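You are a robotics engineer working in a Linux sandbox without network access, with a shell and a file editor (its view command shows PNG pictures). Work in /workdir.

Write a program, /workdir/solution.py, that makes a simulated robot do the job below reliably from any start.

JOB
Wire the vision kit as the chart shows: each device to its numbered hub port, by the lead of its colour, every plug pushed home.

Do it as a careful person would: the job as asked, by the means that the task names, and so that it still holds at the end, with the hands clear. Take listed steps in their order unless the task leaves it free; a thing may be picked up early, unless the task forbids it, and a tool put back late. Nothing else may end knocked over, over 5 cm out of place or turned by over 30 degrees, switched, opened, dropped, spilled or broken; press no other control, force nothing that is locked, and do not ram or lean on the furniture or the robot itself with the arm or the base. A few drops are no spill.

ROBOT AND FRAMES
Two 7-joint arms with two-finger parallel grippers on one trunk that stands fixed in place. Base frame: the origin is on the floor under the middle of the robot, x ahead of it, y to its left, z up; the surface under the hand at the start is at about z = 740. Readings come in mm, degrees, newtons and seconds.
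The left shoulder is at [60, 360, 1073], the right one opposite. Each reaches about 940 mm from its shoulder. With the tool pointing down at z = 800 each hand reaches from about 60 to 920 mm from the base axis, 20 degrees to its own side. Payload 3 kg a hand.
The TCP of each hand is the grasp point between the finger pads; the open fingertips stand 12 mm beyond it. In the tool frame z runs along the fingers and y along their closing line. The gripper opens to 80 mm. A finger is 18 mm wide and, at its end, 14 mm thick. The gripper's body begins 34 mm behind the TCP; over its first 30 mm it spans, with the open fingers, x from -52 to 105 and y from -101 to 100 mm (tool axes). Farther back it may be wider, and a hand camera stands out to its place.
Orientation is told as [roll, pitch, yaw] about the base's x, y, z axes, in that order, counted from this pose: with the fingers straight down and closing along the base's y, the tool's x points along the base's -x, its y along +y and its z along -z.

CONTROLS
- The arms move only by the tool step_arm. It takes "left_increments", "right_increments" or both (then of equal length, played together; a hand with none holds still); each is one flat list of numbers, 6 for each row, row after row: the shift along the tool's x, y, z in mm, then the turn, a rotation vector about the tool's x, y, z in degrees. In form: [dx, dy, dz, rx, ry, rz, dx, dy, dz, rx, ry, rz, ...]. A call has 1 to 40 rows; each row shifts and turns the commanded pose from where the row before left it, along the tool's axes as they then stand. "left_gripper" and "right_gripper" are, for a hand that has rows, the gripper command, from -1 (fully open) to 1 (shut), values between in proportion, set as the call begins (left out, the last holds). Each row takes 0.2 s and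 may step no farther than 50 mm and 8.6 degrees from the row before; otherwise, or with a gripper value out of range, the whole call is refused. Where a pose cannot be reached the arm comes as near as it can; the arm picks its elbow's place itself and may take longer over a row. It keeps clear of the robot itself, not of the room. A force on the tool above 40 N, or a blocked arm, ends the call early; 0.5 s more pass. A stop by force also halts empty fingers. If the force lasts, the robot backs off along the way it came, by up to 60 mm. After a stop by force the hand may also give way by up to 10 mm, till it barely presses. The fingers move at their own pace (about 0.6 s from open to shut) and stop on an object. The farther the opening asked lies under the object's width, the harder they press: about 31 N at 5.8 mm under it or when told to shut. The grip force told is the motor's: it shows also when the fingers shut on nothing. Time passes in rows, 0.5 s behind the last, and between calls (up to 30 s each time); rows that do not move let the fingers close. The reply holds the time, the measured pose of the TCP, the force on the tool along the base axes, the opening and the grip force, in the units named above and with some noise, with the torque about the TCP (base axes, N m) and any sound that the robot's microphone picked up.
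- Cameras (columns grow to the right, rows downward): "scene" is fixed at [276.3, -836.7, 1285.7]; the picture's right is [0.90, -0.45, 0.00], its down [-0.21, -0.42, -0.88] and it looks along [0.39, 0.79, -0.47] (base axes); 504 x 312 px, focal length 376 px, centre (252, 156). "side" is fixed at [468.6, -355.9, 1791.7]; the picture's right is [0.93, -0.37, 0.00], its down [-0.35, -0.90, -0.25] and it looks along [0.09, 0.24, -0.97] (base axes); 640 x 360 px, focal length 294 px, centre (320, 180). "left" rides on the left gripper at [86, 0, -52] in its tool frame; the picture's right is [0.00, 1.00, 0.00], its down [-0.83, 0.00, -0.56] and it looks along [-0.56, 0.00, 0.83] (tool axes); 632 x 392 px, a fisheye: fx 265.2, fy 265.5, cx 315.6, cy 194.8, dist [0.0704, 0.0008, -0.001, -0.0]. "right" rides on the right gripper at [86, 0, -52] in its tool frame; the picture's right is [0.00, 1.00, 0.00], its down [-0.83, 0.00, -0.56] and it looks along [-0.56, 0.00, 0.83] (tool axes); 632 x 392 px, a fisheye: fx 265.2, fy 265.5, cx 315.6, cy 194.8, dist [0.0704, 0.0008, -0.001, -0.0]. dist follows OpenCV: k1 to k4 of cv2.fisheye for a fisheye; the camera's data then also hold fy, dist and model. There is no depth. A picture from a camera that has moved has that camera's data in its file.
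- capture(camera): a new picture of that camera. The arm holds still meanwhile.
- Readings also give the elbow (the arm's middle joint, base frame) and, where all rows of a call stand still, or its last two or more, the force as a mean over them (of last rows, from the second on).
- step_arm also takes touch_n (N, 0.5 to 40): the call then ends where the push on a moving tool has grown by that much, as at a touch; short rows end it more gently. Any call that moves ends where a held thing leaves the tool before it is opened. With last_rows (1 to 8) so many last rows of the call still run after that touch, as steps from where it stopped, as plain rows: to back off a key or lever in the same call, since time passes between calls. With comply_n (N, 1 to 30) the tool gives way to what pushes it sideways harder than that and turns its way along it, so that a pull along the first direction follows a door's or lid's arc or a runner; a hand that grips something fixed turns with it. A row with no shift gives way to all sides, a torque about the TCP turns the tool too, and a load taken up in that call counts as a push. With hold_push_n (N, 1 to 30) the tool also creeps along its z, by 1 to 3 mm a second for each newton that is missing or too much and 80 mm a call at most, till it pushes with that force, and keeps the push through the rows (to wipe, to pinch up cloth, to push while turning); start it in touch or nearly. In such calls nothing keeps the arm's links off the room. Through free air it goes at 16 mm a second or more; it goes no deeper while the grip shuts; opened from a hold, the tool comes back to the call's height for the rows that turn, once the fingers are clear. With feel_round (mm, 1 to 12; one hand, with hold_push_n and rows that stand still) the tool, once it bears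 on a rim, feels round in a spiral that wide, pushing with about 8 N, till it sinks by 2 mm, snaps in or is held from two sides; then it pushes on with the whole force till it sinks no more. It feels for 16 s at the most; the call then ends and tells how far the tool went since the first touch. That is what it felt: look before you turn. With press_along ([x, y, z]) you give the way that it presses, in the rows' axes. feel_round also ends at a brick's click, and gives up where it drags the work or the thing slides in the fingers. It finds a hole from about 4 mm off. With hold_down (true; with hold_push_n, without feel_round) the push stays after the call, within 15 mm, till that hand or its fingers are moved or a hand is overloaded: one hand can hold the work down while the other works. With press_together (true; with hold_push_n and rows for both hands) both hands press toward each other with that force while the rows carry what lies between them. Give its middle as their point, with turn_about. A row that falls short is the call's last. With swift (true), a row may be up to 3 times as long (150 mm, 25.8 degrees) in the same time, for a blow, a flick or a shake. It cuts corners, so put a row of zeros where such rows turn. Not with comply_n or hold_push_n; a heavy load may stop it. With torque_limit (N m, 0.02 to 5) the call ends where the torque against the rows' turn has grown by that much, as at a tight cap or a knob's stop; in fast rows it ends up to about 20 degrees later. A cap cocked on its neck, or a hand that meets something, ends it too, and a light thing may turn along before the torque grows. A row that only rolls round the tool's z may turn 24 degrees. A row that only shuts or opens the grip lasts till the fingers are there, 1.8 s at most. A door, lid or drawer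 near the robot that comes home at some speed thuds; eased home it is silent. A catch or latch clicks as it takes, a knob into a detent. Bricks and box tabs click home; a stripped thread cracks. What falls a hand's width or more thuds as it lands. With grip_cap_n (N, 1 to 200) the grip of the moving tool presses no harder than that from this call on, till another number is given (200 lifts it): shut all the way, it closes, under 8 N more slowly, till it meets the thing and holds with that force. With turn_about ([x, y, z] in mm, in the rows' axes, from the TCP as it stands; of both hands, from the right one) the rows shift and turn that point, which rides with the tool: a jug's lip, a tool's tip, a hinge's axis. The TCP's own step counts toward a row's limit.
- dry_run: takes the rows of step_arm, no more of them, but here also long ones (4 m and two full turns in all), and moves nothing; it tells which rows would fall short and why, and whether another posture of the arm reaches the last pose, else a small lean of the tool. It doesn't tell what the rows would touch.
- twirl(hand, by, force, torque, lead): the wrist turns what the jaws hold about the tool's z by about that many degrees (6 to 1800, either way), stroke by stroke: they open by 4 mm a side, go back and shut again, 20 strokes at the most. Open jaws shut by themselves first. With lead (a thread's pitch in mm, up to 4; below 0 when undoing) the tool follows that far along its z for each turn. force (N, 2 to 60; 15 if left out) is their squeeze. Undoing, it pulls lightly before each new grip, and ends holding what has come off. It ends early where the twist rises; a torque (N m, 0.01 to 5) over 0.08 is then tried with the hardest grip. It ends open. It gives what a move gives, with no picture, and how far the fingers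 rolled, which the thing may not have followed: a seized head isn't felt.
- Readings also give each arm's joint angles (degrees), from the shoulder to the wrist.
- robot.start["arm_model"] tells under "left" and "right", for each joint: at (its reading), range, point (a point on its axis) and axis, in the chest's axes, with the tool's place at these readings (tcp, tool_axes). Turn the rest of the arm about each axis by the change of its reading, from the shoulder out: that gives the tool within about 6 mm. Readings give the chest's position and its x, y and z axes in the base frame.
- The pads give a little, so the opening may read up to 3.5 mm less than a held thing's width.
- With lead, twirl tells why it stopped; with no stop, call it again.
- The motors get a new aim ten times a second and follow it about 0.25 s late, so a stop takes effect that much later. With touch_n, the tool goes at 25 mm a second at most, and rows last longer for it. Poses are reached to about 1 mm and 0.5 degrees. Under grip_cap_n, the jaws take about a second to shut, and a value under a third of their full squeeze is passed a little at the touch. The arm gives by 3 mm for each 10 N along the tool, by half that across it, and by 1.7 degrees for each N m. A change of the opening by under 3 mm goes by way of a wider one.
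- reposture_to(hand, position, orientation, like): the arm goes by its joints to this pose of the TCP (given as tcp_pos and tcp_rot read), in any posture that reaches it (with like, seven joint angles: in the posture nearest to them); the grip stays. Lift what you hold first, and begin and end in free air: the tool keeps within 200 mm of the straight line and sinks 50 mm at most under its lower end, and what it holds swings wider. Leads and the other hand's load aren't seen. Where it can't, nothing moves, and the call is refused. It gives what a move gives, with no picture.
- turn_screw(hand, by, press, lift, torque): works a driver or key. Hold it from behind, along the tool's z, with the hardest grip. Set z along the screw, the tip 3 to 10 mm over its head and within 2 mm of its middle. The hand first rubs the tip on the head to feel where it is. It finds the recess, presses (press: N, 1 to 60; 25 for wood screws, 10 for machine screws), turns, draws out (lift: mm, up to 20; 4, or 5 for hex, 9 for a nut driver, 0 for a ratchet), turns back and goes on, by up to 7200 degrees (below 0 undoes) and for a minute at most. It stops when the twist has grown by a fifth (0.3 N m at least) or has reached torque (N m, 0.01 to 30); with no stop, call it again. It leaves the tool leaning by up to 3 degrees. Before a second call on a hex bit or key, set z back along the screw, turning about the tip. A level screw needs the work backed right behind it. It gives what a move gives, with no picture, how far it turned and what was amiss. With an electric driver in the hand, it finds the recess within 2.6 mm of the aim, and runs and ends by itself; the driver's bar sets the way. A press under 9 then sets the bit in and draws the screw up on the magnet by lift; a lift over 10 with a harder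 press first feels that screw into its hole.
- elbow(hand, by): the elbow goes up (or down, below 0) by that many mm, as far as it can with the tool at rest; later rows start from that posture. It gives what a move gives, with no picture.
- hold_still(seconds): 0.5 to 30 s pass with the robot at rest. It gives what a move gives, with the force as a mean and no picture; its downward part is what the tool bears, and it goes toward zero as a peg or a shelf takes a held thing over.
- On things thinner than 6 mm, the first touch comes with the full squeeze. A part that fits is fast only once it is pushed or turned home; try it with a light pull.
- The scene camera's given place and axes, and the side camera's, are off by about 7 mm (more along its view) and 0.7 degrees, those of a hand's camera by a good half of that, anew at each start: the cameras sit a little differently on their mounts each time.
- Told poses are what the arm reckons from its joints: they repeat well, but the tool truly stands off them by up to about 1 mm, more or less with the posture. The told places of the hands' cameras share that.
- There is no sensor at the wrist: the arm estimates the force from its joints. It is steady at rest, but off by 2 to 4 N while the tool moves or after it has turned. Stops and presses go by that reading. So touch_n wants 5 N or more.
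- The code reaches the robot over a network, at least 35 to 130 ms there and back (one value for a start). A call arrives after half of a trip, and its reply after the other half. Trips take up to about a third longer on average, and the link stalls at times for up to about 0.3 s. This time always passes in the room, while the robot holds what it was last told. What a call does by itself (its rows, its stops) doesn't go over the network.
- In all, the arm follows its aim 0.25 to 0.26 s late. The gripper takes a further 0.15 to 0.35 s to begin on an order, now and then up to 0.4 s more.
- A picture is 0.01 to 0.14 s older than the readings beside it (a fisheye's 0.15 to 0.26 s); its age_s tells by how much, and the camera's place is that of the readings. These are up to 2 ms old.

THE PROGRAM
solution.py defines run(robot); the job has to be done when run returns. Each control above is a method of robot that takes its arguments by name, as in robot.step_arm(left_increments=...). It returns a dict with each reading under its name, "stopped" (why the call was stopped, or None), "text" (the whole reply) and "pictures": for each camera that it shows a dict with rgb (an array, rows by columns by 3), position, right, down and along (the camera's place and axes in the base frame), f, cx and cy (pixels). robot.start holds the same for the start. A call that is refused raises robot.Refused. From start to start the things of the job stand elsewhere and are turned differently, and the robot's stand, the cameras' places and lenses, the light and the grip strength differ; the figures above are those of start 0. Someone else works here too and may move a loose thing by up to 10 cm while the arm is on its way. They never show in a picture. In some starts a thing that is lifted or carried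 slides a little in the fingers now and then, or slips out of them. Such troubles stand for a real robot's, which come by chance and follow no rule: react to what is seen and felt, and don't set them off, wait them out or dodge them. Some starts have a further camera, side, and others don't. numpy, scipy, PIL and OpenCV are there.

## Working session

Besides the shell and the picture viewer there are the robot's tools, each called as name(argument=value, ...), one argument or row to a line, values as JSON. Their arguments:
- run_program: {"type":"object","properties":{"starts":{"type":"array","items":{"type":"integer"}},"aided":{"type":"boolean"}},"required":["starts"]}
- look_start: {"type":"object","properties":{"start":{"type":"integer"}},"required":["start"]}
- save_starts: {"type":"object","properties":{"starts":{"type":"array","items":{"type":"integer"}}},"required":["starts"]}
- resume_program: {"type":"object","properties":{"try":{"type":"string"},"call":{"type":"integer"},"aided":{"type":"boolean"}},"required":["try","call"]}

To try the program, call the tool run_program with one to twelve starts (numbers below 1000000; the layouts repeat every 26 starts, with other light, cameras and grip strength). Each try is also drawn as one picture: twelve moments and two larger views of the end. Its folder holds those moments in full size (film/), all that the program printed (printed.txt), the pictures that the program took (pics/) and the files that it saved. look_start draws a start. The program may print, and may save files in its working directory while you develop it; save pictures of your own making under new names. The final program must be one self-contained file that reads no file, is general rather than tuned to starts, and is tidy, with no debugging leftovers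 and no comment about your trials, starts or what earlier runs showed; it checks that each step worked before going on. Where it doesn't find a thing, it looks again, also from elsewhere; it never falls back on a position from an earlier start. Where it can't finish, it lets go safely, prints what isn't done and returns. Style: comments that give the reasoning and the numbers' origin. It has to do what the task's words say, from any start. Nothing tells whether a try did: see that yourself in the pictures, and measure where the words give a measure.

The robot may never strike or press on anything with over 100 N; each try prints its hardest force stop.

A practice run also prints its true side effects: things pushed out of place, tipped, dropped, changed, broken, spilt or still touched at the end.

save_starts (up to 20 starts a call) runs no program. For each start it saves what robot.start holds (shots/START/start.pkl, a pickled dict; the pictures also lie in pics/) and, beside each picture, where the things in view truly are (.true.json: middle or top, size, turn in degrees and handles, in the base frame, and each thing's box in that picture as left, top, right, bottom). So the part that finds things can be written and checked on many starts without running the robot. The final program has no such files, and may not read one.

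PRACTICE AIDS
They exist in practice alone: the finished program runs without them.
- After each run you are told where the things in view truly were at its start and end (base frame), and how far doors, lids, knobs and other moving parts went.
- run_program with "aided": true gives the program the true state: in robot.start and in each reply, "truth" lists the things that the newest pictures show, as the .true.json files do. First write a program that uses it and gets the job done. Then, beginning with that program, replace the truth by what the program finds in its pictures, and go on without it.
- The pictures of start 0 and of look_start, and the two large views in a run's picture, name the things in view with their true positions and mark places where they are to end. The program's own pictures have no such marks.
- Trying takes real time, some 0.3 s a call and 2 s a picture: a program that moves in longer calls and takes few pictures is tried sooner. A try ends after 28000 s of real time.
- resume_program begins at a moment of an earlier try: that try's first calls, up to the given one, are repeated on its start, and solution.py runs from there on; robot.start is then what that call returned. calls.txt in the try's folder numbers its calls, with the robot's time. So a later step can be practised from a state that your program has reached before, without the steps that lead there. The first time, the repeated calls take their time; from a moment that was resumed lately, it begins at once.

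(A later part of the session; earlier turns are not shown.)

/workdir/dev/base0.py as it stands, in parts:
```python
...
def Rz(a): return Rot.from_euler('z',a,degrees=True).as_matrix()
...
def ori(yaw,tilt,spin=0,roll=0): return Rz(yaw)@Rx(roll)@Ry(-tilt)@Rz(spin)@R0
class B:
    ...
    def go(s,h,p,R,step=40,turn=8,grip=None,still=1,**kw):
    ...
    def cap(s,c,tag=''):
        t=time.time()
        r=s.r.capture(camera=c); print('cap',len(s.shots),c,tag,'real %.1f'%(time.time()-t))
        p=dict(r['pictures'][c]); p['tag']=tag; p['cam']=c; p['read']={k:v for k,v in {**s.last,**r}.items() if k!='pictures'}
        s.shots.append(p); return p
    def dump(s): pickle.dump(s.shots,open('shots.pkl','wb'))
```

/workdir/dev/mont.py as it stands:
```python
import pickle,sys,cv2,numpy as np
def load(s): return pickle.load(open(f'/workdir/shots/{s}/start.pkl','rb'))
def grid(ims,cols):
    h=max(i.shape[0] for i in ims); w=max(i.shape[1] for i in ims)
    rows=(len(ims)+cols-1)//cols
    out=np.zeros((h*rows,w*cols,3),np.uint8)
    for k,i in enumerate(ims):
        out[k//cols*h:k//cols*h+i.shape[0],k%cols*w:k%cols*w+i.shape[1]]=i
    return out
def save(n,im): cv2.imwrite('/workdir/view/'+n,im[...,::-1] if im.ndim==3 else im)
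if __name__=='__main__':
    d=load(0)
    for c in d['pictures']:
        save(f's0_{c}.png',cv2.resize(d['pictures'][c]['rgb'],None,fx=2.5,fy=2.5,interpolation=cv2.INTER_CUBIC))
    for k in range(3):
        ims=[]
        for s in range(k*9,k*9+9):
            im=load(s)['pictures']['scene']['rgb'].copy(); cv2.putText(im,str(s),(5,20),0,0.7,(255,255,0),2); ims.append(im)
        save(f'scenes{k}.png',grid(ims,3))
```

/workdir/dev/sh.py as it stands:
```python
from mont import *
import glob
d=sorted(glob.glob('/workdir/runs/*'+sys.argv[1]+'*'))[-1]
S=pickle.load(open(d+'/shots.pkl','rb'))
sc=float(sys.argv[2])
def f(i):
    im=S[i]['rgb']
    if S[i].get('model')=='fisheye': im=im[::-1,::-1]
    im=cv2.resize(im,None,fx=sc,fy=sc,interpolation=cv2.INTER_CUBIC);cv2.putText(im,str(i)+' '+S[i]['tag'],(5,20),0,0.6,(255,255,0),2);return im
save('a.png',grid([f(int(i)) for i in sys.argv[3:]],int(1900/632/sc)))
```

```bash
cd /workdir; grep -v "lead'\|^cap" runs/007_start0/printed.txt | grep -v "None \[\]$" | cut -c1-170 | sed "s/'//g" | head -60; cd dev; python3 sh.py 007 1 4 6 8 9 11 13 18 22 31
```

```text
    {name: red plug, centre: [617.0, 277.0, 746.0], yaw: -76.0, tilt: 90, foot_top_z: [740.0, 753.0]}
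    {name: red plug, centre: [629.0, 231.0, 746.0], yaw: -76.0, tilt: 90, foot_top_z: [740.0, 753.0]}
    {name: red plug, centre: [742.0, 154.0, 815.0], yaw: -90.0, tilt: 91, foot_top_z: [808.0, 822.0]}
    {name: red plug, centre: [651.0, 240.0, 746.0], yaw: 3.0, tilt: 90, foot_top_z: [740.0, 753.0]}
18.7 [767.1, 155.0, 794.6] [6.4, -0.2, -0.1] snap stopped in row 2 (left hand): it sank and bears again, or is held from two sides; the commanded pose is now the measured
    {name: red plug, centre: [776.0, 155.0, 785.0], yaw: -89.0, tilt: 91, foot_top_z: [778.0, 792.0]}
    {name: red plug, centre: [653.0, 242.0, 746.0], yaw: 10.0, tilt: 90, foot_top_z: [740.0, 753.0]}
    {name: red plug, centre: [776.0, 155.0, 785.0], yaw: -89.0, tilt: 91, foot_top_z: [778.0, 792.0]}
    {name: red plug, centre: [653.0, 242.0, 746.0], yaw: 10.0, tilt: 90, foot_top_z: [740.0, 753.0]}
    {name: red plug, centre: [776.0, 155.0, 785.0], yaw: -89.0, tilt: 91, foot_top_z: [778.0, 792.0]}
    {name: red plug, centre: [653.0, 242.0, 746.0], yaw: 10.0, tilt: 90, foot_top_z: [740.0, 753.0]}
    {name: red plug, centre: [776.0, 155.0, 785.0], yaw: -89.0, tilt: 91, foot_top_z: [778.0, 792.0]}
    {name: red plug, centre: [741.0, -83.0, 815.0], yaw: -90.0, tilt: 90, foot_top_z: [809.0, 822.0]}
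53.3 [768.5, -83.1, 794.8] [6.8, -0.1, 0.5] snap stopped in row 2 (left hand): it sank and bears again, or is held from two sides; the commanded pose is now the measured 
    {name: red plug, centre: [776.0, 155.0, 785.0], yaw: -89.0, tilt: 90, foot_top_z: [778.0, 792.0]}
    {name: red plug, centre: [776.0, -83.0, 785.0], yaw: -89.0, tilt: 89, foot_top_z: [778.0, 792.0]}
    {name: red plug, centre: [776.0, 155.0, 785.0], yaw: -89.0, tilt: 90, foot_top_z: [778.0, 792.0]}
    {name: red plug, centre: [776.0, -83.0, 785.0], yaw: -90.0, tilt: 89, foot_top_z: [778.0, 792.0]}
    {name: yellow plug, centre: [716.0, 46.0, 746.0], yaw: -64.0, tilt: 90, foot_top_z: [740.0, 753.0]}
    {name: yellow plug, centre: [727.0, 3.0, 746.0], yaw: -76.0, tilt: 90, foot_top_z: [740.0, 753.0]}
    {name: yellow plug, centre: [741.0, 239.0, 815.0], yaw: -91.0, tilt: 90, foot_top_z: [806.0, 824.0]}
    {name: yellow plug, centre: [730.0, 9.0, 746.0], yaw: -134.0, tilt: 90, foot_top_z: [740.0, 753.0]}
77.7 [766.6, 247.1, 792.6] [6.6, -0.1, 0.4] snap stopped in row 2 (left hand): it sank and bears again, or is held from two sides; the commanded pose is now the measured 
    {name: yellow plug, centre: [775.0, 241.0, 785.0], yaw: -94.0, tilt: 91, foot_top_z: [775.0, 794.0]}
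    {name: yellow plug, centre: [730.0, 11.0, 746.0], yaw: -142.0, tilt: 90, foot_top_z: [740.0, 753.0]}
    {name: yellow plug, centre: [775.0, 239.0, 786.0], yaw: -87.0, tilt: 88, foot_top_z: [776.0, 795.0]}
    {name: yellow plug, centre: [730.0, 11.0, 746.0], yaw: -142.0, tilt: 90, foot_top_z: [740.0, 753.0]}
    {name: yellow plug, centre: [775.0, 239.0, 786.0], yaw: -87.0, tilt: 88, foot_top_z: [776.0, 795.0]}
    {name: yellow plug, centre: [730.0, 11.0, 746.0], yaw: -142.0, tilt: 90, foot_top_z: [740.0, 753.0]}
    {name: white plug, centre: [712.0, -89.0, 746.0], yaw: -57.0, tilt: 90, foot_top_z: [740.0, 753.0]}
    {name: white plug, centre: [738.0, -129.0, 746.0], yaw: -57.0, tilt: 90, foot_top_z: [740.0, 753.0]}
    {name: white plug, centre: [714.0, -92.0, 746.0], yaw: -34.0, tilt: 90, foot_top_z: [740.0, 753.0]}
    {name: white plug, centre: [742.0, -355.0, 816.0], yaw: -90.0, tilt: 95, foot_top_z: [807.0, 824.0]}
115.1 [768.0, -354.7, 794.4] [6.4, -0.1, 1.0] snap stopped in row 2 (right hand): it sank and bears again, or is held from two sides; the commanded pose is now the measur
    {name: white plug, centre: [714.0, -93.0, 746.0], yaw: -32.0, tilt: 90, foot_top_z: [740.0, 753.0]}
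    {name: white plug, centre: [776.0, -355.0, 784.0], yaw: -90.0, tilt: 92, foot_top_z: [777.0, 792.0]}
    {name: white plug, centre: [714.0, -93.0, 746.0], yaw: -32.0, tilt: 90, foot_top_z: [740.0, 753.0]}
    {name: white plug, centre: [776.0, -355.0, 784.0], yaw: -90.0, tilt: 92, foot_top_z: [777.0, 792.0]}
    {name: white plug, centre: [714.0, -93.0, 746.0], yaw: -32.0, tilt: 90, foot_top_z: [740.0, 753.0]}
    {name: white plug, centre: [776.0, -355.0, 784.0], yaw: -90.0, tilt: 92, foot_top_z: [777.0, 792.0]}
left t 140.3 real 2.1 go [700 420 745] err [-0.6  0.6 10.3] [-0.18 -0.    0.12] F [0.1, -1.2, 2.5] w 15.5 0.2 j [-10.1, 43.7, 5.6, 118.2, 7.5, -6.6, -14.4] stopped in row
left t 145.9 real 1.6 go [700 420 745] err [ 1.1 -0.2  7.7] [0. 0. 0.] F [-1.0, 0.7, 2.0] w 15.5 0.0 j [-1.6, 44.7, -3.8, 103.1, 4.9, 32.4, -8.4] stopped in row 11 (left 
```

View /workdir/view/a.png

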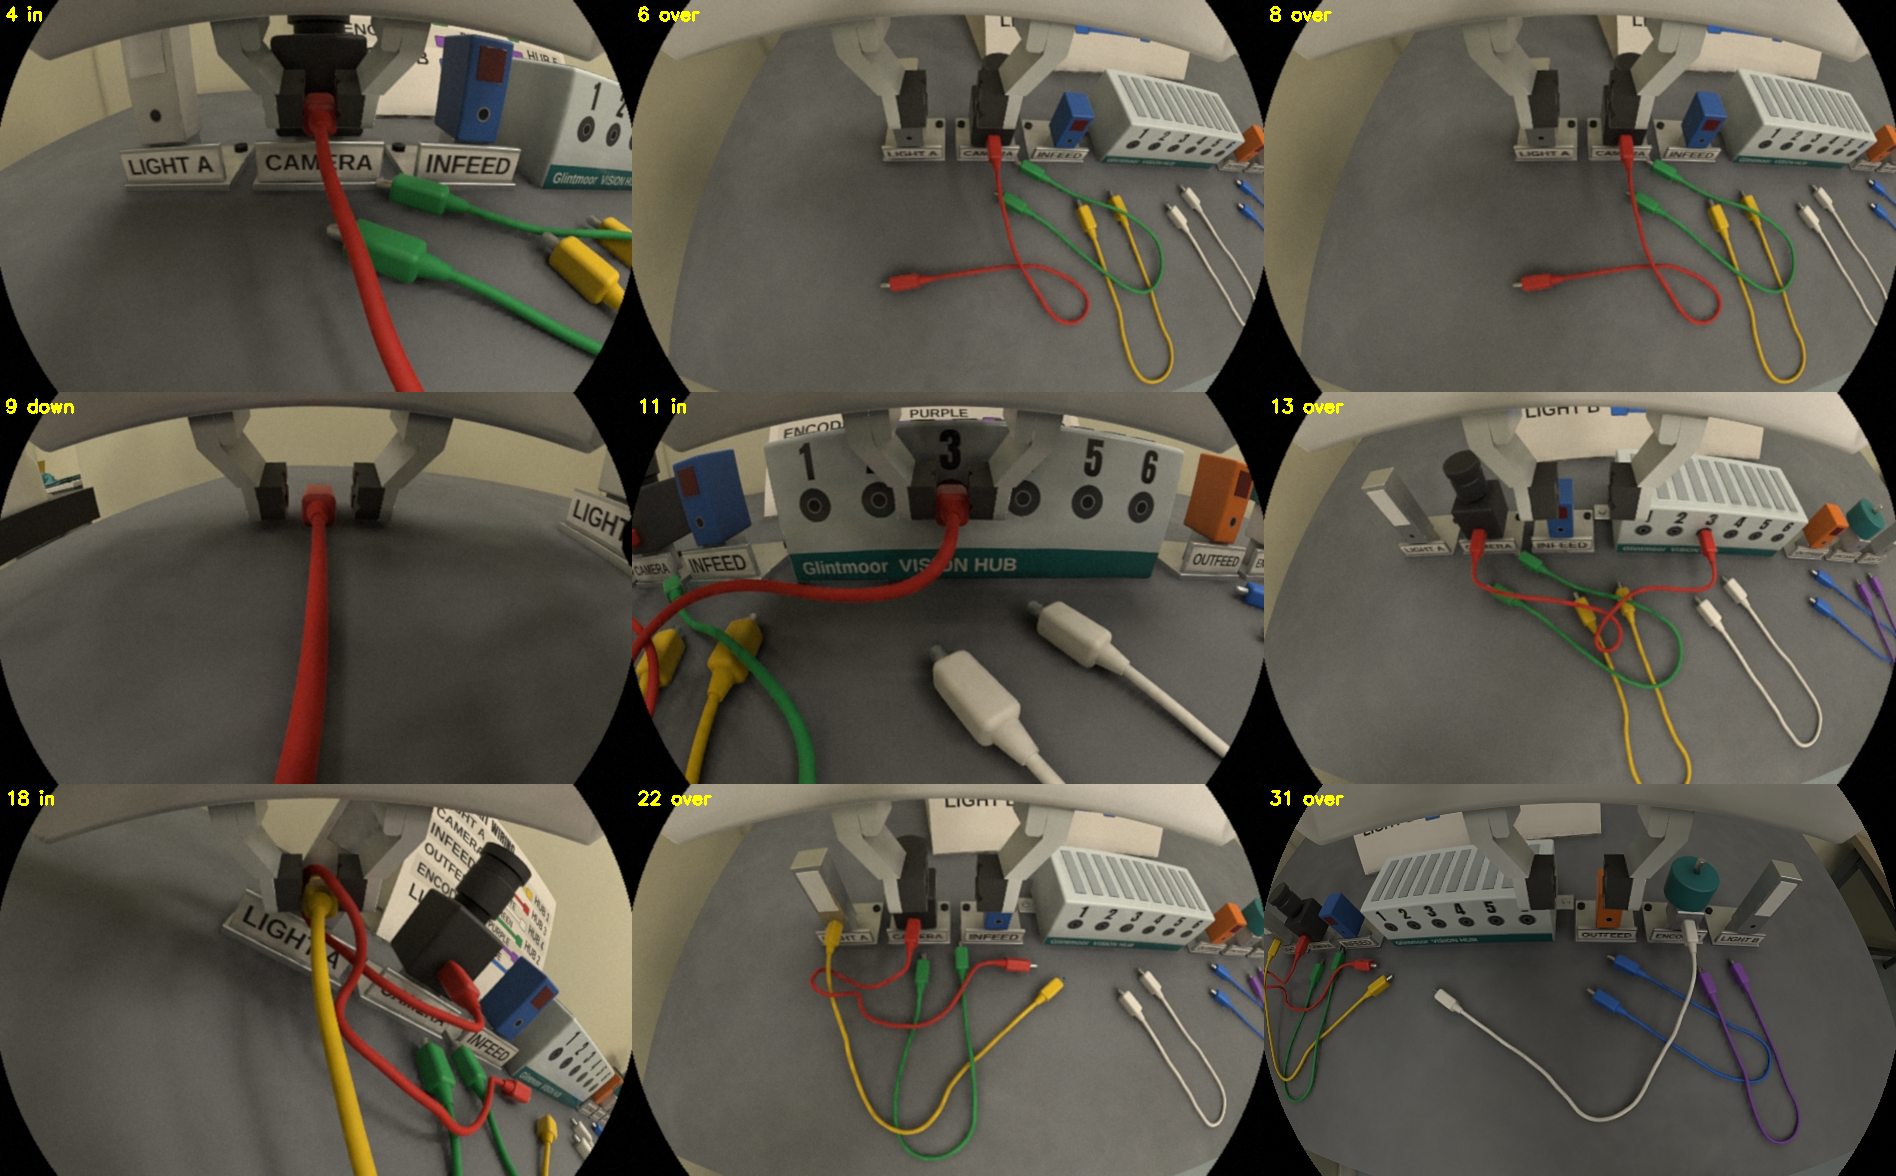

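```bash
cd /workdir; cat > dev/e5.py <<'E'
def tr(p,name):
    T=p['read'].get('truth')
    if isinstance(T,dict): T=T.get('things',T)
    o=[t for t in T if t['name'].startswith(name)]
    for t in o: print('   ',{k:v for k,v in t.items() if k not in('box','size')})
    return o
def run(robot):
    b=B(robot); th=25
    try:
        b.go('left',[740,380,860],ori(0,20)); tr(b.cap('left'),'red')
        b.go('left',[760,380,800],ori(0,25)); b.cap('left')
        b.go('left',[740,380,900],ori(0,0)); 
        b.go('left',[810,360,900],ori(0,-10)); b.cap('left')
        b.go('left',[780,440,900],ori(-80,10)); b.cap('left')
        b.go('left',[790,470,830],ori(-90,20));
        b.go('left',[790,470,775],ori(-90,28)); b.cap('left')
        b.go('left',[760,470,790],ori(-80,20)); b.cap('left')
        b.go('left',[760,470,950],ori(-80,0))
        b.go('left',[780,300,900],ori(-90,-10)); b.cap('left')
        b.go('left',[600,300,950],ori(0,0))
        h='right'
        for mis in (15,25,35,45,60):
            b.go(h,[700,-200,880],ori(0,0)); T=tr(b.cap(h,'over'),'purple plug'); t=min(T,key=lambda t:t['centre'][0])
            c=np.array(t['centre']); yaw=t['yaw']+90; d=Rz(yaw)[:,0]
            g=c-6*d+3*(d-Rz(yaw-mis)[:,0]); g[2]=756.5
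            R=ori(yaw-mis,th)
            b.go(h,g+[0,0,40],R,grip=0.0)
            b.go(h,g,R,step=15)
            b.go(h,g,R,grip=1,still=5); print('MIS',mis); tr(b.cap(h,f'mis{mis}'),'purple plug')
            b.go(h,g+[0,0,20],R,step=25); tr(b.cap(h,f'mis{mis}'),'purple plug')
            g2=c-6*d;g2[2]=757
            b.go(h,g2,ori(yaw,th),step=25)
            b.go(h,g2,ori(yaw,th),grip=0.1,still=4)
            b.go(h,g2+[0,0,60],ori(yaw,th))
    finally:
        b.dump()
E
cat dev/base0.py dev/e5.py > solution.py
```

```text
(no output)
```

run_program(
  starts=[3,16],
  aided=true,
)

```text
start 3: the program ran to its end; ended at 83 s after 73 calls; force stops 5, the hardest at 48 N; side effects: none; picture: runs/008_start3/film.png
truly, at the start (base frame, mm): yellow lead middle [623.0, 96.0, 743.0]; yellow plug middle [707.0, 179.0, 746.0], turned -57.0 degrees; yellow plug middle [733.0, 138.0, 746.0], turned -57.0 degrees; red lead middle [844.0, 341.0, 746.0]; red plug middle [814.0, 459.0, 747.0], turned -11.0 degrees; red plug middle [861.0, 449.0, 746.0], turned -11.0 degrees; white lead middle [596.0, -49.0, 743.0]; white plug middle [681.0, 33.0, 746.0], turned -58.0 degrees; white plug middle [707.0, -7.0, 746.0], turned -58.0 degrees; green lead middle [645.0, 237.0, 743.0]; green plug middle [751.0, 290.0, 746.0], turned -75.0 degrees; green plug middle [763.0, 244.0, 746.0], turned -75.0 degrees; purple lead middle [685.0, -312.0, 743.0]; purple plug middle [732.0, -203.0, 746.0], turned -35.0 degrees; purple plug middle [771.0, -231.0, 746.0], turned -35.0 degrees; blue lead middle [634.0, -194.0, 743.0]
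truly, at the end (base frame, mm): yellow lead middle [623.0, 96.0, 743.0]; yellow plug middle [707.0, 179.0, 746.0], turned -57.0 degrees; yellow plug middle [733.0, 138.0, 746.0], turned -57.0 degrees; red lead middle [844.0, 341.0, 746.0]; red plug middle [814.0, 459.0, 747.0], turned -11.0 degrees; red plug middle [861.0, 449.0, 746.0], turned -11.0 degrees; white lead middle [596.0, -49.0, 743.0]; white plug middle [681.0, 33.0, 746.0], turned -58.0 degrees; white plug middle [707.0, -7.0, 746.0], turned -58.0 degrees; green lead middle [645.0, 237.0, 743.0]; green plug middle [751.0, 290.0, 746.0], turned -75.0 degrees; green plug middle [763.0, 244.0, 746.0], turned -75.0 degrees; purple lead middle [649.0, -261.0, 743.0]; purple plug middle [733.0, -182.0, 746.0], turned -59.0 degrees; purple plug middle [767.0, -228.0, 746.0], turned -72.0 degrees; blue lead middle [620.0, -181.0, 743.0]
go [ 721.9 -193.4  757. ] err [ 0.2 -0.7 -1.3] [-0.09  0.34 -0.22] F [-1.3, -0.1, 1.7] w 36.3 0.1 j [-25.2, 58.3, 35.9, 103.2, -48.2, 13.2, -9.0] None []
right t 69.4 real 0.9 go [ 721.9 -193.4  817. ] err [-0.5  0.5  0.1] [-0.01  0.13  0.34] F [-0.2, -0.3, 1.2] w 36.3 0.1 j [-30.5, 52.4, 42.6, 107.3, -46.2, 17.7, -10.1] None []
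right t 71.6 real 1.6 go [ 700 -200  880] err [ 0.3 -0.5  0.2] [-0.1 -0.1 -0.3] F [0.6, 0.4, 0.9] w 36.3 0.1 j [-16.7, 38.3, 34.9, 100.7, -27.8, 49.8, 31.1] None []
cap 19 right over real 1.1
    {'name': 'purple plug', 'centre': [730.0, -184.0, 746.0], 'yaw': -48.0, 'tilt': 90, 'foot_top_z': [740.0, 753.0]}
    {'name': 'purple plug', 'centre': [769.0, -230.0, 746.0], 'yaw': -58.0, 'tilt': 90, 'foot_top_z': [740.0, 753.0]}
right t 73.4 real 1.2 go [ 724.9 -185.1  796.5] err [-0.1  0.8  0.4] [0.12 0.07 0.24] F [-1.3, -1.5, 0.7] w 40.2 0.0 j [4.9, 42.8, 9.2, 103.6, -58.2, 20.9, 81.1] None []
right t 74.8 real 1.7 go [ 724.9 -185.1  756.5] err [-0.  -0.  -0.2] [0.12 0.07 0.24] F [-1.6, -0.1, 1.1] w 40.2 0.2 j [7.2, 48.0, 6.0, 100.6, -60.9, 18.2, 84.6] None []
right t 76.5 real 2.8 go [ 724.9 -185.1  756.5] err [0.1 0.1 0.3] [ 0.12  0.07 -0.16] F [-1.3, 0.2, 2.4] w 12.1 30.7 j [7.4, 47.9, 5.9, 100.6, -60.7, 18.5, 85.0] None []
MIS 60
cap 20 right mis60 real 1.3
    {'name': 'purple plug', 'centre': [733.0, -188.0, 746.0], 'yaw': -109.0, 'tilt': 90, 'foot_top_z': [740.0, 753.0]}
    {'name': 'purple plug', 'centre': [769.0, -230.0, 746.0], 'yaw': -57.0, 'tilt': 90, 'foot_top_z': [740.0, 753.0]}
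right t 77.6 real 2.1 go [ 724.9 -185.1  776.5] err [-0.6 -0.2 -0.9] [-0.27 -0.23 -0.18] F [-0.8, -0.8, 0.4] w 12.1 30.5 j [7.2, 45.3, 6.4, 102.2, -60.0, 19.3, 84.1] None []
cap 21 right mis60 real 1.2
    {'name': 'purple plug', 'centre': [732.0, -189.0, 765.0], 'yaw': -109.0, 'tilt': 90, 'foot_top_z': [759.0, 772.0]}
    {'name': 'purple plug', 'centre': [767.0, -228.0, 746.0], 'yaw': -69.0, 'tilt': 90, 'foot_top_z': [740.0, 753.0]}
right t 80.0 real 6.0 go [ 725.5 -188.   757. ] err [ 0.5 -0.3  0.3] [0.07 0.33 0.03] F [-0.2, 0.3, 1.6] w 12.1 31.3 j [-26.3, 60.1, 37.9, 101.3, -58.7, 15.0, 4.2] None []
right t 81.6 real 1.7 go [ 725.5 -188.   757. ] err [ 0.3 -0.1  0.2] [ 0.13 -0.42  0.01] F [-0.5, -0.1, 1.2] w 36.3 0.0 j [-25.8, 59.8, 37.1, 101.5, -59.4, 13.8, 5.1] None []
right t 82.8 real 0.8 go [ 725.5 -188.   817. ] err [-0.5  0.4 -0.1] [-0.2   0.09 -0.04] F [0.2, 0.3, 0.3] w 36.3 0.0 j [-30.2, 53.4, 43.1, 105.9, -54.6, 18.5, 2.3] None []

start 16: the program ran to its end; ended at 87 s after 73 calls; force stops 0; side effects: none; picture: runs/008_start16/film.png
truly, at the start (base frame, mm): yellow lead middle [627.0, 69.0, 743.0]; yellow plug middle [701.0, 161.0, 746.0], turned -51.0 degrees; yellow plug middle [732.0, 124.0, 746.0], turned -51.0 degrees; red lead middle [659.0, 301.0, 743.0]; red plug middle [737.0, 362.0, 746.0], turned -38.0 degrees; red plug middle [775.0, 332.0, 746.0], turned -38.0 degrees; white lead middle [649.0, -63.0, 743.0]; white plug middle [717.0, 33.0, 746.0], turned -47.0 degrees; white plug middle [750.0, -2.0, 746.0], turned -47.0 degrees; green lead middle [628.0, 191.0, 743.0]; green plug middle [691.0, 291.0, 746.0], turned -44.0 degrees; green plug middle [726.0, 257.0, 746.0], turned -44.0 degrees; purple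 lead middle [658.0, -334.0, 743.0]; purple plug middle [726.0, -237.0, 746.0], turned -47.0 degrees; purple plug middle [759.0, -272.0, 746.0], turned -47.0 degrees; blue lead middle [650.0, -150.0, 743.0]
truly, at the end (base frame, mm): yellow lead middle [627.0, 69.0, 743.0]; yellow plug middle [701.0, 161.0, 746.0], turned -51.0 degrees; yellow plug middle [732.0, 124.0, 746.0], turned -51.0 degrees; red lead middle [659.0, 301.0, 743.0]; red plug middle [737.0, 362.0, 746.0], turned -38.0 degrees; red plug middle [775.0, 332.0, 746.0], turned -38.0 degrees; white lead middle [649.0, -63.0, 743.0]; white plug middle [717.0, 33.0, 746.0], turned -47.0 degrees; white plug middle [750.0, -2.0, 746.0], turned -47.0 degrees; green lead middle [628.0, 191.0, 743.0]; green plug middle [691.0, 291.0, 746.0], turned -44.0 degrees; green plug middle [726.0, 257.0, 746.0], turned -44.0 degrees; purple lead middle [636.0, -267.0, 743.0]; purple plug middle [742.0, -226.0, 746.0], turned -79.0 degrees; purple plug middle [757.0, -270.0, 746.0], turned -88.0 degrees; blue lead middle [649.0, -148.0, 743.0]
 727.1 -235.4  757. ] err [-0.1  0.3 -0.1] [-0.26  0.06  0.22] F [-1.7, -1.3, 1.2] w 36.3 0.0 j [-24.7, 55.3, 30.8, 104.5, -53.5, 9.5, 6.6] None []
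right t 73.1 real 1.0 go [ 727.1 -235.4  817. ] err [ 0.2 -1.4  0. ] [0.41 0.04 0.07] F [-0.4, -0.2, 0.5] w 36.3 0.0 j [-31.5, 49.9, 38.9, 108.6, -51.0, 14.5, 4.3] None []
right t 75.2 real 1.7 go [ 700 -200  880] err [0.  0.3 0.3] [-0.1  0.1 -0.2] F [0.4, 1.6, 0.0] w 36.3 0.0 j [-19.3, 39.7, 38.2, 100.3, -30.7, 51.0, 32.7] None []
cap 19 right over real 1.0
    {'name': 'purple plug', 'centre': [736.0, -229.0, 746.0], 'yaw': -66.0, 'tilt': 90, 'foot_top_z': [740.0, 753.0]}
    {'name': 'purple plug', 'centre': [758.0, -271.0, 746.0], 'yaw': -74.0, 'tilt': 90, 'foot_top_z': [740.0, 753.0]}
right t 77.3 real 1.5 go [ 730.8 -228.5  796.5] err [-0.   0.1  0.1] [ 0.31 -0.35  0.31] F [-1.3, 1.9, -1.3] w 40.3 0.1 j [2.3, 42.7, 10.2, 102.4, -57.9, 28.5, 94.9] None []
right t 78.7 real 1.8 go [ 730.8 -228.5  756.5] err [-0.   0.4 -0.4] [-0.04  0.4  -0.23] F [-0.4, 1.4, 0.4] w 40.3 0.0 j [4.1, 47.9, 8.1, 99.2, -59.3, 27.4, 97.2] None []
right t 80.5 real 2.9 go [ 730.8 -228.5  756.5] err [ 0.3 -0.1  0.1] [-0.19 -0.11 -0.24] F [-2.7, 2.8, -1.3] w 12.2 22.1 j [4.5, 47.8, 7.6, 99.3, -59.9, 27.1, 98.0] None []
MIS 60
cap 20 right mis60 real 1.4
    {'name': 'purple plug', 'centre': [740.0, -235.0, 747.0], 'yaw': -127.0, 'tilt': 91, 'foot_top_z': [740.0, 754.0]}
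    {'name': 'purple plug', 'centre': [757.0, -270.0, 746.0], 'yaw': -91.0, 'tilt': 90, 'foot_top_z': [740.0, 753.0]}
right t 81.7 real 2.1 go [ 730.8 -228.5  776.5] err [-0.  -0.2 -0.2] [-0.19 -0.11  0.26] F [-1.5, 1.4, -0.8] w 12.2 21.8 j [3.8, 45.2, 8.5, 101.0, -58.7, 27.7, 96.1] None []
cap 21 right mis60 real 1.1
    {'name': 'purple plug', 'centre': [740.0, -235.0, 767.0], 'yaw': -126.0, 'tilt': 91, 'foot_top_z': [760.0, 774.0]}
    {'name': 'purple plug', 'centre': [757.0, -270.0, 746.0], 'yaw': -91.0, 'tilt': 90, 'foot_top_z': [740.0, 753.0]}
right t 84.2 real 5.4 go [ 730.5 -231.4  757. ] err [-0.1  0.3  0.5] [ 0.37  0.27 -0.09] F [-0.2, 0.3, 1.0] w 12.2 22.2 j [-21.3, 54.4, 27.8, 102.7, -63.6, 9.8, 29.1] None []
right t 85.8 real 2.6 go [ 730.5 -231.4  757. ] err [-0.5  0.   0.1] [-0.17 -0.07 -0.08] F [-1.4, -0.4, 1.3] w 36.3 0.1 j [-20.5, 54.0, 26.7, 102.7, -64.3, 9.5, 30.2] None []
right t 87.0 real 0.8 go [ 730.5 -231.4  817. ] err [ 0.4 -0.5 -0.7] [ 0.08 -0.18  0.3 ] F [-1.9, -1.1, 0.9] w 36.3 0.1 j [-27.4, 48.5, 35.2, 107.1, -60.6, 14.5, 25.5] None []
```

```bash
cd /workdir; ls runs; for r in runs/008* runs/009*; do grep -B1 -A7 MIS $r/printed.txt | grep -v '^cap' | sed "s/'//g; s/err.*F \[/F [/; s/ j \[.*\] / /" | cut -c1-120; done; cd dev; python3 sh.py 008 1.5 0 1 2 4 5 6
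```

```text
003_start0
004_start0
005_start0
006_start0
007_start0
008_start16
008_start3
right t 28.3 real 2.6 go [ 721.2 -240.5  756.5] F [-2.5, 0.1, 1.8] w 12.5 22.2 None []
MIS 15
    {name: purple plug, centre: [727.0, -237.0, 747.0], yaw: -61.0, tilt: 90, foot_top_z: [740.0, 753.0]}
    {name: purple plug, centre: [759.0, -272.0, 746.0], yaw: -47.0, tilt: 90, foot_top_z: [740.0, 753.0]}
right t 29.5 real 1.7 go [ 721.2 -240.5  776.5] F [-2.3, 0.6, 0.5] w 12.5 21.7 None []
    {name: purple plug, centre: [727.0, -238.0, 767.0], yaw: -61.0, tilt: 90, foot_top_z: [761.0, 774.0]}
    {name: purple plug, centre: [759.0, -272.0, 746.0], yaw: -47.0, tilt: 90, foot_top_z: [740.0, 753.0]}
--
right t 41.0 real 2.1 go [ 721.  -240.   756.5] F [-1.9, 0.1, 0.4] w 12.2 22.1 None []
MIS 25
    {name: purple plug, centre: [729.0, -238.0, 747.0], yaw: -71.0, tilt: 90, foot_top_z: [740.0, 753.0]}
    {name: purple plug, centre: [759.0, -272.0, 746.0], yaw: -47.0, tilt: 90, foot_top_z: [740.0, 753.0]}
right t 42.2 real 1.9 go [ 721.  -240.   776.5] F [-1.4, -0.9, 0.1] w 12.2 22.3 None []
    {name: purple plug, centre: [727.0, -237.0, 767.0], yaw: -71.0, tilt: 89, foot_top_z: [760.0, 774.0]}
    {name: purple plug, centre: [759.0, -272.0, 746.0], yaw: -47.0, tilt: 90, foot_top_z: [740.0, 753.0]}
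--
right t 53.9 real 2.4 go [ 721.8 -237.3  756.5] F [-1.0, 0.9, 1.2] w 12.2 22.2 None []
MIS 35
    {name: purple plug, centre: [733.0, -236.0, 747.0], yaw: -85.0, tilt: 90, foot_top_z: [740.0, 753.0]}
    {name: purple plug, centre: [758.0, -272.0, 746.0], yaw: -58.0, tilt: 90, foot_top_z: [740.0, 753.0]}
right t 55.1 real 2.0 go [ 721.8 -237.3  776.5] F [-0.3, 0.8, 0.6] w 12.2 21.6 None []
    {name: purple plug, centre: [733.0, -236.0, 766.0], yaw: -84.0, tilt: 90, foot_top_z: [760.0, 773.0]}
    {name: purple plug, centre: [758.0, -272.0, 746.0], yaw: -58.0, tilt: 90, foot_top_z: [740.0, 753.0]}
--
right t 67.0 real 2.3 go [ 726.6 -233.2  756.5] F [-1.5, 0.4, 0.4] w 12.2 21.9 None []
MIS 45
    {name: purple plug, centre: [736.0, -235.0, 747.0], yaw: -101.0, tilt: 89, foot_top_z: [740.0, 754.0]}
    {name: purple plug, centre: [758.0, -271.0, 746.0], yaw: -73.0, tilt: 90, foot_top_z: [740.0, 753.0]}
right t 68.2 real 2.0 go [ 726.6 -233.2  776.5] F [-0.5, 1.1, -0.4] w 12.2 22.1 None []
    {name: purple plug, centre: [737.0, -234.0, 766.0], yaw: -101.0, tilt: 89, foot_top_z: [759.0, 773.0]}
    {name: purple plug, centre: [758.0, -271.0, 746.0], yaw: -73.0, tilt: 90, foot_top_z: [740.0, 753.0]}
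--
right t 80.5 real 2.9 go [ 730.8 -228.5  756.5] F [-2.7, 2.8, -1.3] w 12.2 22.1 None []
MIS 60
    {name: purple plug, centre: [740.0, -235.0, 747.0], yaw: -127.0, tilt: 91, foot_top_z: [740.0, 754.0]}
    {name: purple plug, centre: [757.0, -270.0, 746.0], yaw: -91.0, tilt: 90, foot_top_z: [740.0, 753.0]}
right t 81.7 real 2.1 go [ 730.8 -228.5  776.5] F [-1.5, 1.4, -0.8] w 12.2 21.8 None []
    {name: purple plug, centre: [740.0, -235.0, 767.0], yaw: -126.0, tilt: 91, foot_top_z: [760.0, 774.0]}
    {name: purple plug, centre: [757.0, -270.0, 746.0], yaw: -91.0, tilt: 90, foot_top_z: [740.0, 753.0]}
right t 28.0 real 1.9 go [ 728.  -207.4  756.5] F [-1.0, 0.3, 1.7] w 12.5 30.6 None []
MIS 15
    {name: purple plug, centre: [733.0, -204.0, 747.0], yaw: -51.0, tilt: 90, foot_top_z: [740.0, 754.0]}
    {name: purple plug, centre: [771.0, -231.0, 746.0], yaw: -35.0, tilt: 90, foot_top_z: [740.0, 753.0]}
right t 29.1 real 1.8 go [ 728.  -207.4  776.5] F [-1.2, 0.8, 1.1] w 12.5 30.8 None []
    {name: purple plug, centre: [734.0, -202.0, 768.0], yaw: -51.0, tilt: 90, foot_top_z: [761.0, 775.0]}
    {name: purple plug, centre: [771.0, -231.0, 746.0], yaw: -35.0, tilt: 90, foot_top_z: [740.0, 753.0]}
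--
right t 39.3 real 2.6 go [ 727.3 -205.5  756.5] F [-1.5, -0.2, 0.7] w 12.1 31.0 None []
MIS 25
    {name: purple plug, centre: [736.0, -202.0, 747.0], yaw: -67.0, tilt: 90, foot_top_z: [740.0, 753.0]}
    {name: purple plug, centre: [771.0, -231.0, 746.0], yaw: -40.0, tilt: 90, foot_top_z: [740.0, 753.0]}
right t 40.3 real 1.7 go [ 727.3 -205.5  776.5] F [-2.9, 0.0, 0.7] w 12.1 30.9 None []
    {name: purple plug, centre: [735.0, -202.0, 765.0], yaw: -67.0, tilt: 90, foot_top_z: [759.0, 772.0]}
    {name: purple plug, centre: [771.0, -231.0, 746.0], yaw: -40.0, tilt: 90, foot_top_z: [740.0, 753.0]}
--
right t 51.0 real 2.6 go [ 718.1 -196.   756.5] F [-0.3, -0.1, 1.5] w 12.1 30.9 None []
MIS 35
    {name: purple plug, centre: [729.0, -193.0, 747.0], yaw: -75.0, tilt: 90, foot_top_z: [740.0, 753.0]}
    {name: purple plug, centre: [771.0, -231.0, 746.0], yaw: -48.0, tilt: 90, foot_top_z: [740.0, 753.0]}
right t 52.1 real 2.1 go [ 718.1 -196.   776.5] F [-1.6, 0.4, 1.3] w 12.1 31.7 None []
    {name: purple plug, centre: [729.0, -194.0, 766.0], yaw: -75.0, tilt: 89, foot_top_z: [759.0, 773.0]}
    {name: purple plug, centre: [771.0, -231.0, 746.0], yaw: -48.0, tilt: 90, foot_top_z: [740.0, 753.0]}
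--
right t 63.6 real 2.3 go [ 721.  -191.3  756.5] F [-0.5, -1.1, 2.4] w 12.1 32.0 None []
MIS 45
    {name: purple plug, centre: [733.0, -191.0, 747.0], yaw: -88.0, tilt: 91, foot_top_z: [740.0, 753.0]}
    {name: purple plug, centre: [770.0, -231.0, 746.0], yaw: -51.0, tilt: 90, foot_top_z: [740.0, 753.0]}
right t 64.7 real 2.2 go [ 721.  -191.3  776.5] F [-1.8, 0.4, 0.3] w 12.1 30.9 None []
    {name: purple plug, centre: [732.0, -192.0, 765.0], yaw: -88.0, tilt: 90, foot_top_z: [758.0, 772.0]}
    {name: purple plug, centre: [770.0, -230.0, 746.0], yaw: -53.0, tilt: 90, foot_top_z: [740.0, 753.0]}
--
right t 76.5 real 2.8 go [ 724.9 -185.1  756.5] F [-1.3, 0.2, 2.4] w 12.1 30.7 None []
MIS 60
    {name: purple plug, centre: [733.0, -188.0, 746.0], yaw: -109.0, tilt: 90, foot_top_z: [740.0, 753.0]}
    {name: purple plug, centre: [769.0, -230.0, 746.0], yaw: -57.0, tilt: 90, foot_top_z: [740.0, 753.0]}
right t 77.6 real 2.1 go [ 724.9 -185.1  776.5] F [-0.8, -0.8, 0.4] w 12.1 30.5 None []
    {name: purple plug, centre: [732.0, -189.0, 765.0], yaw: -109.0, tilt: 90, foot_top_z: [759.0, 772.0]}
    {name: purple plug, centre: [767.0, -228.0, 746.0], yaw: -69.0, tilt: 90, foot_top_z: [740.0, 753.0]}grep: runs/009*/printed.txt: No such file or directory
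```

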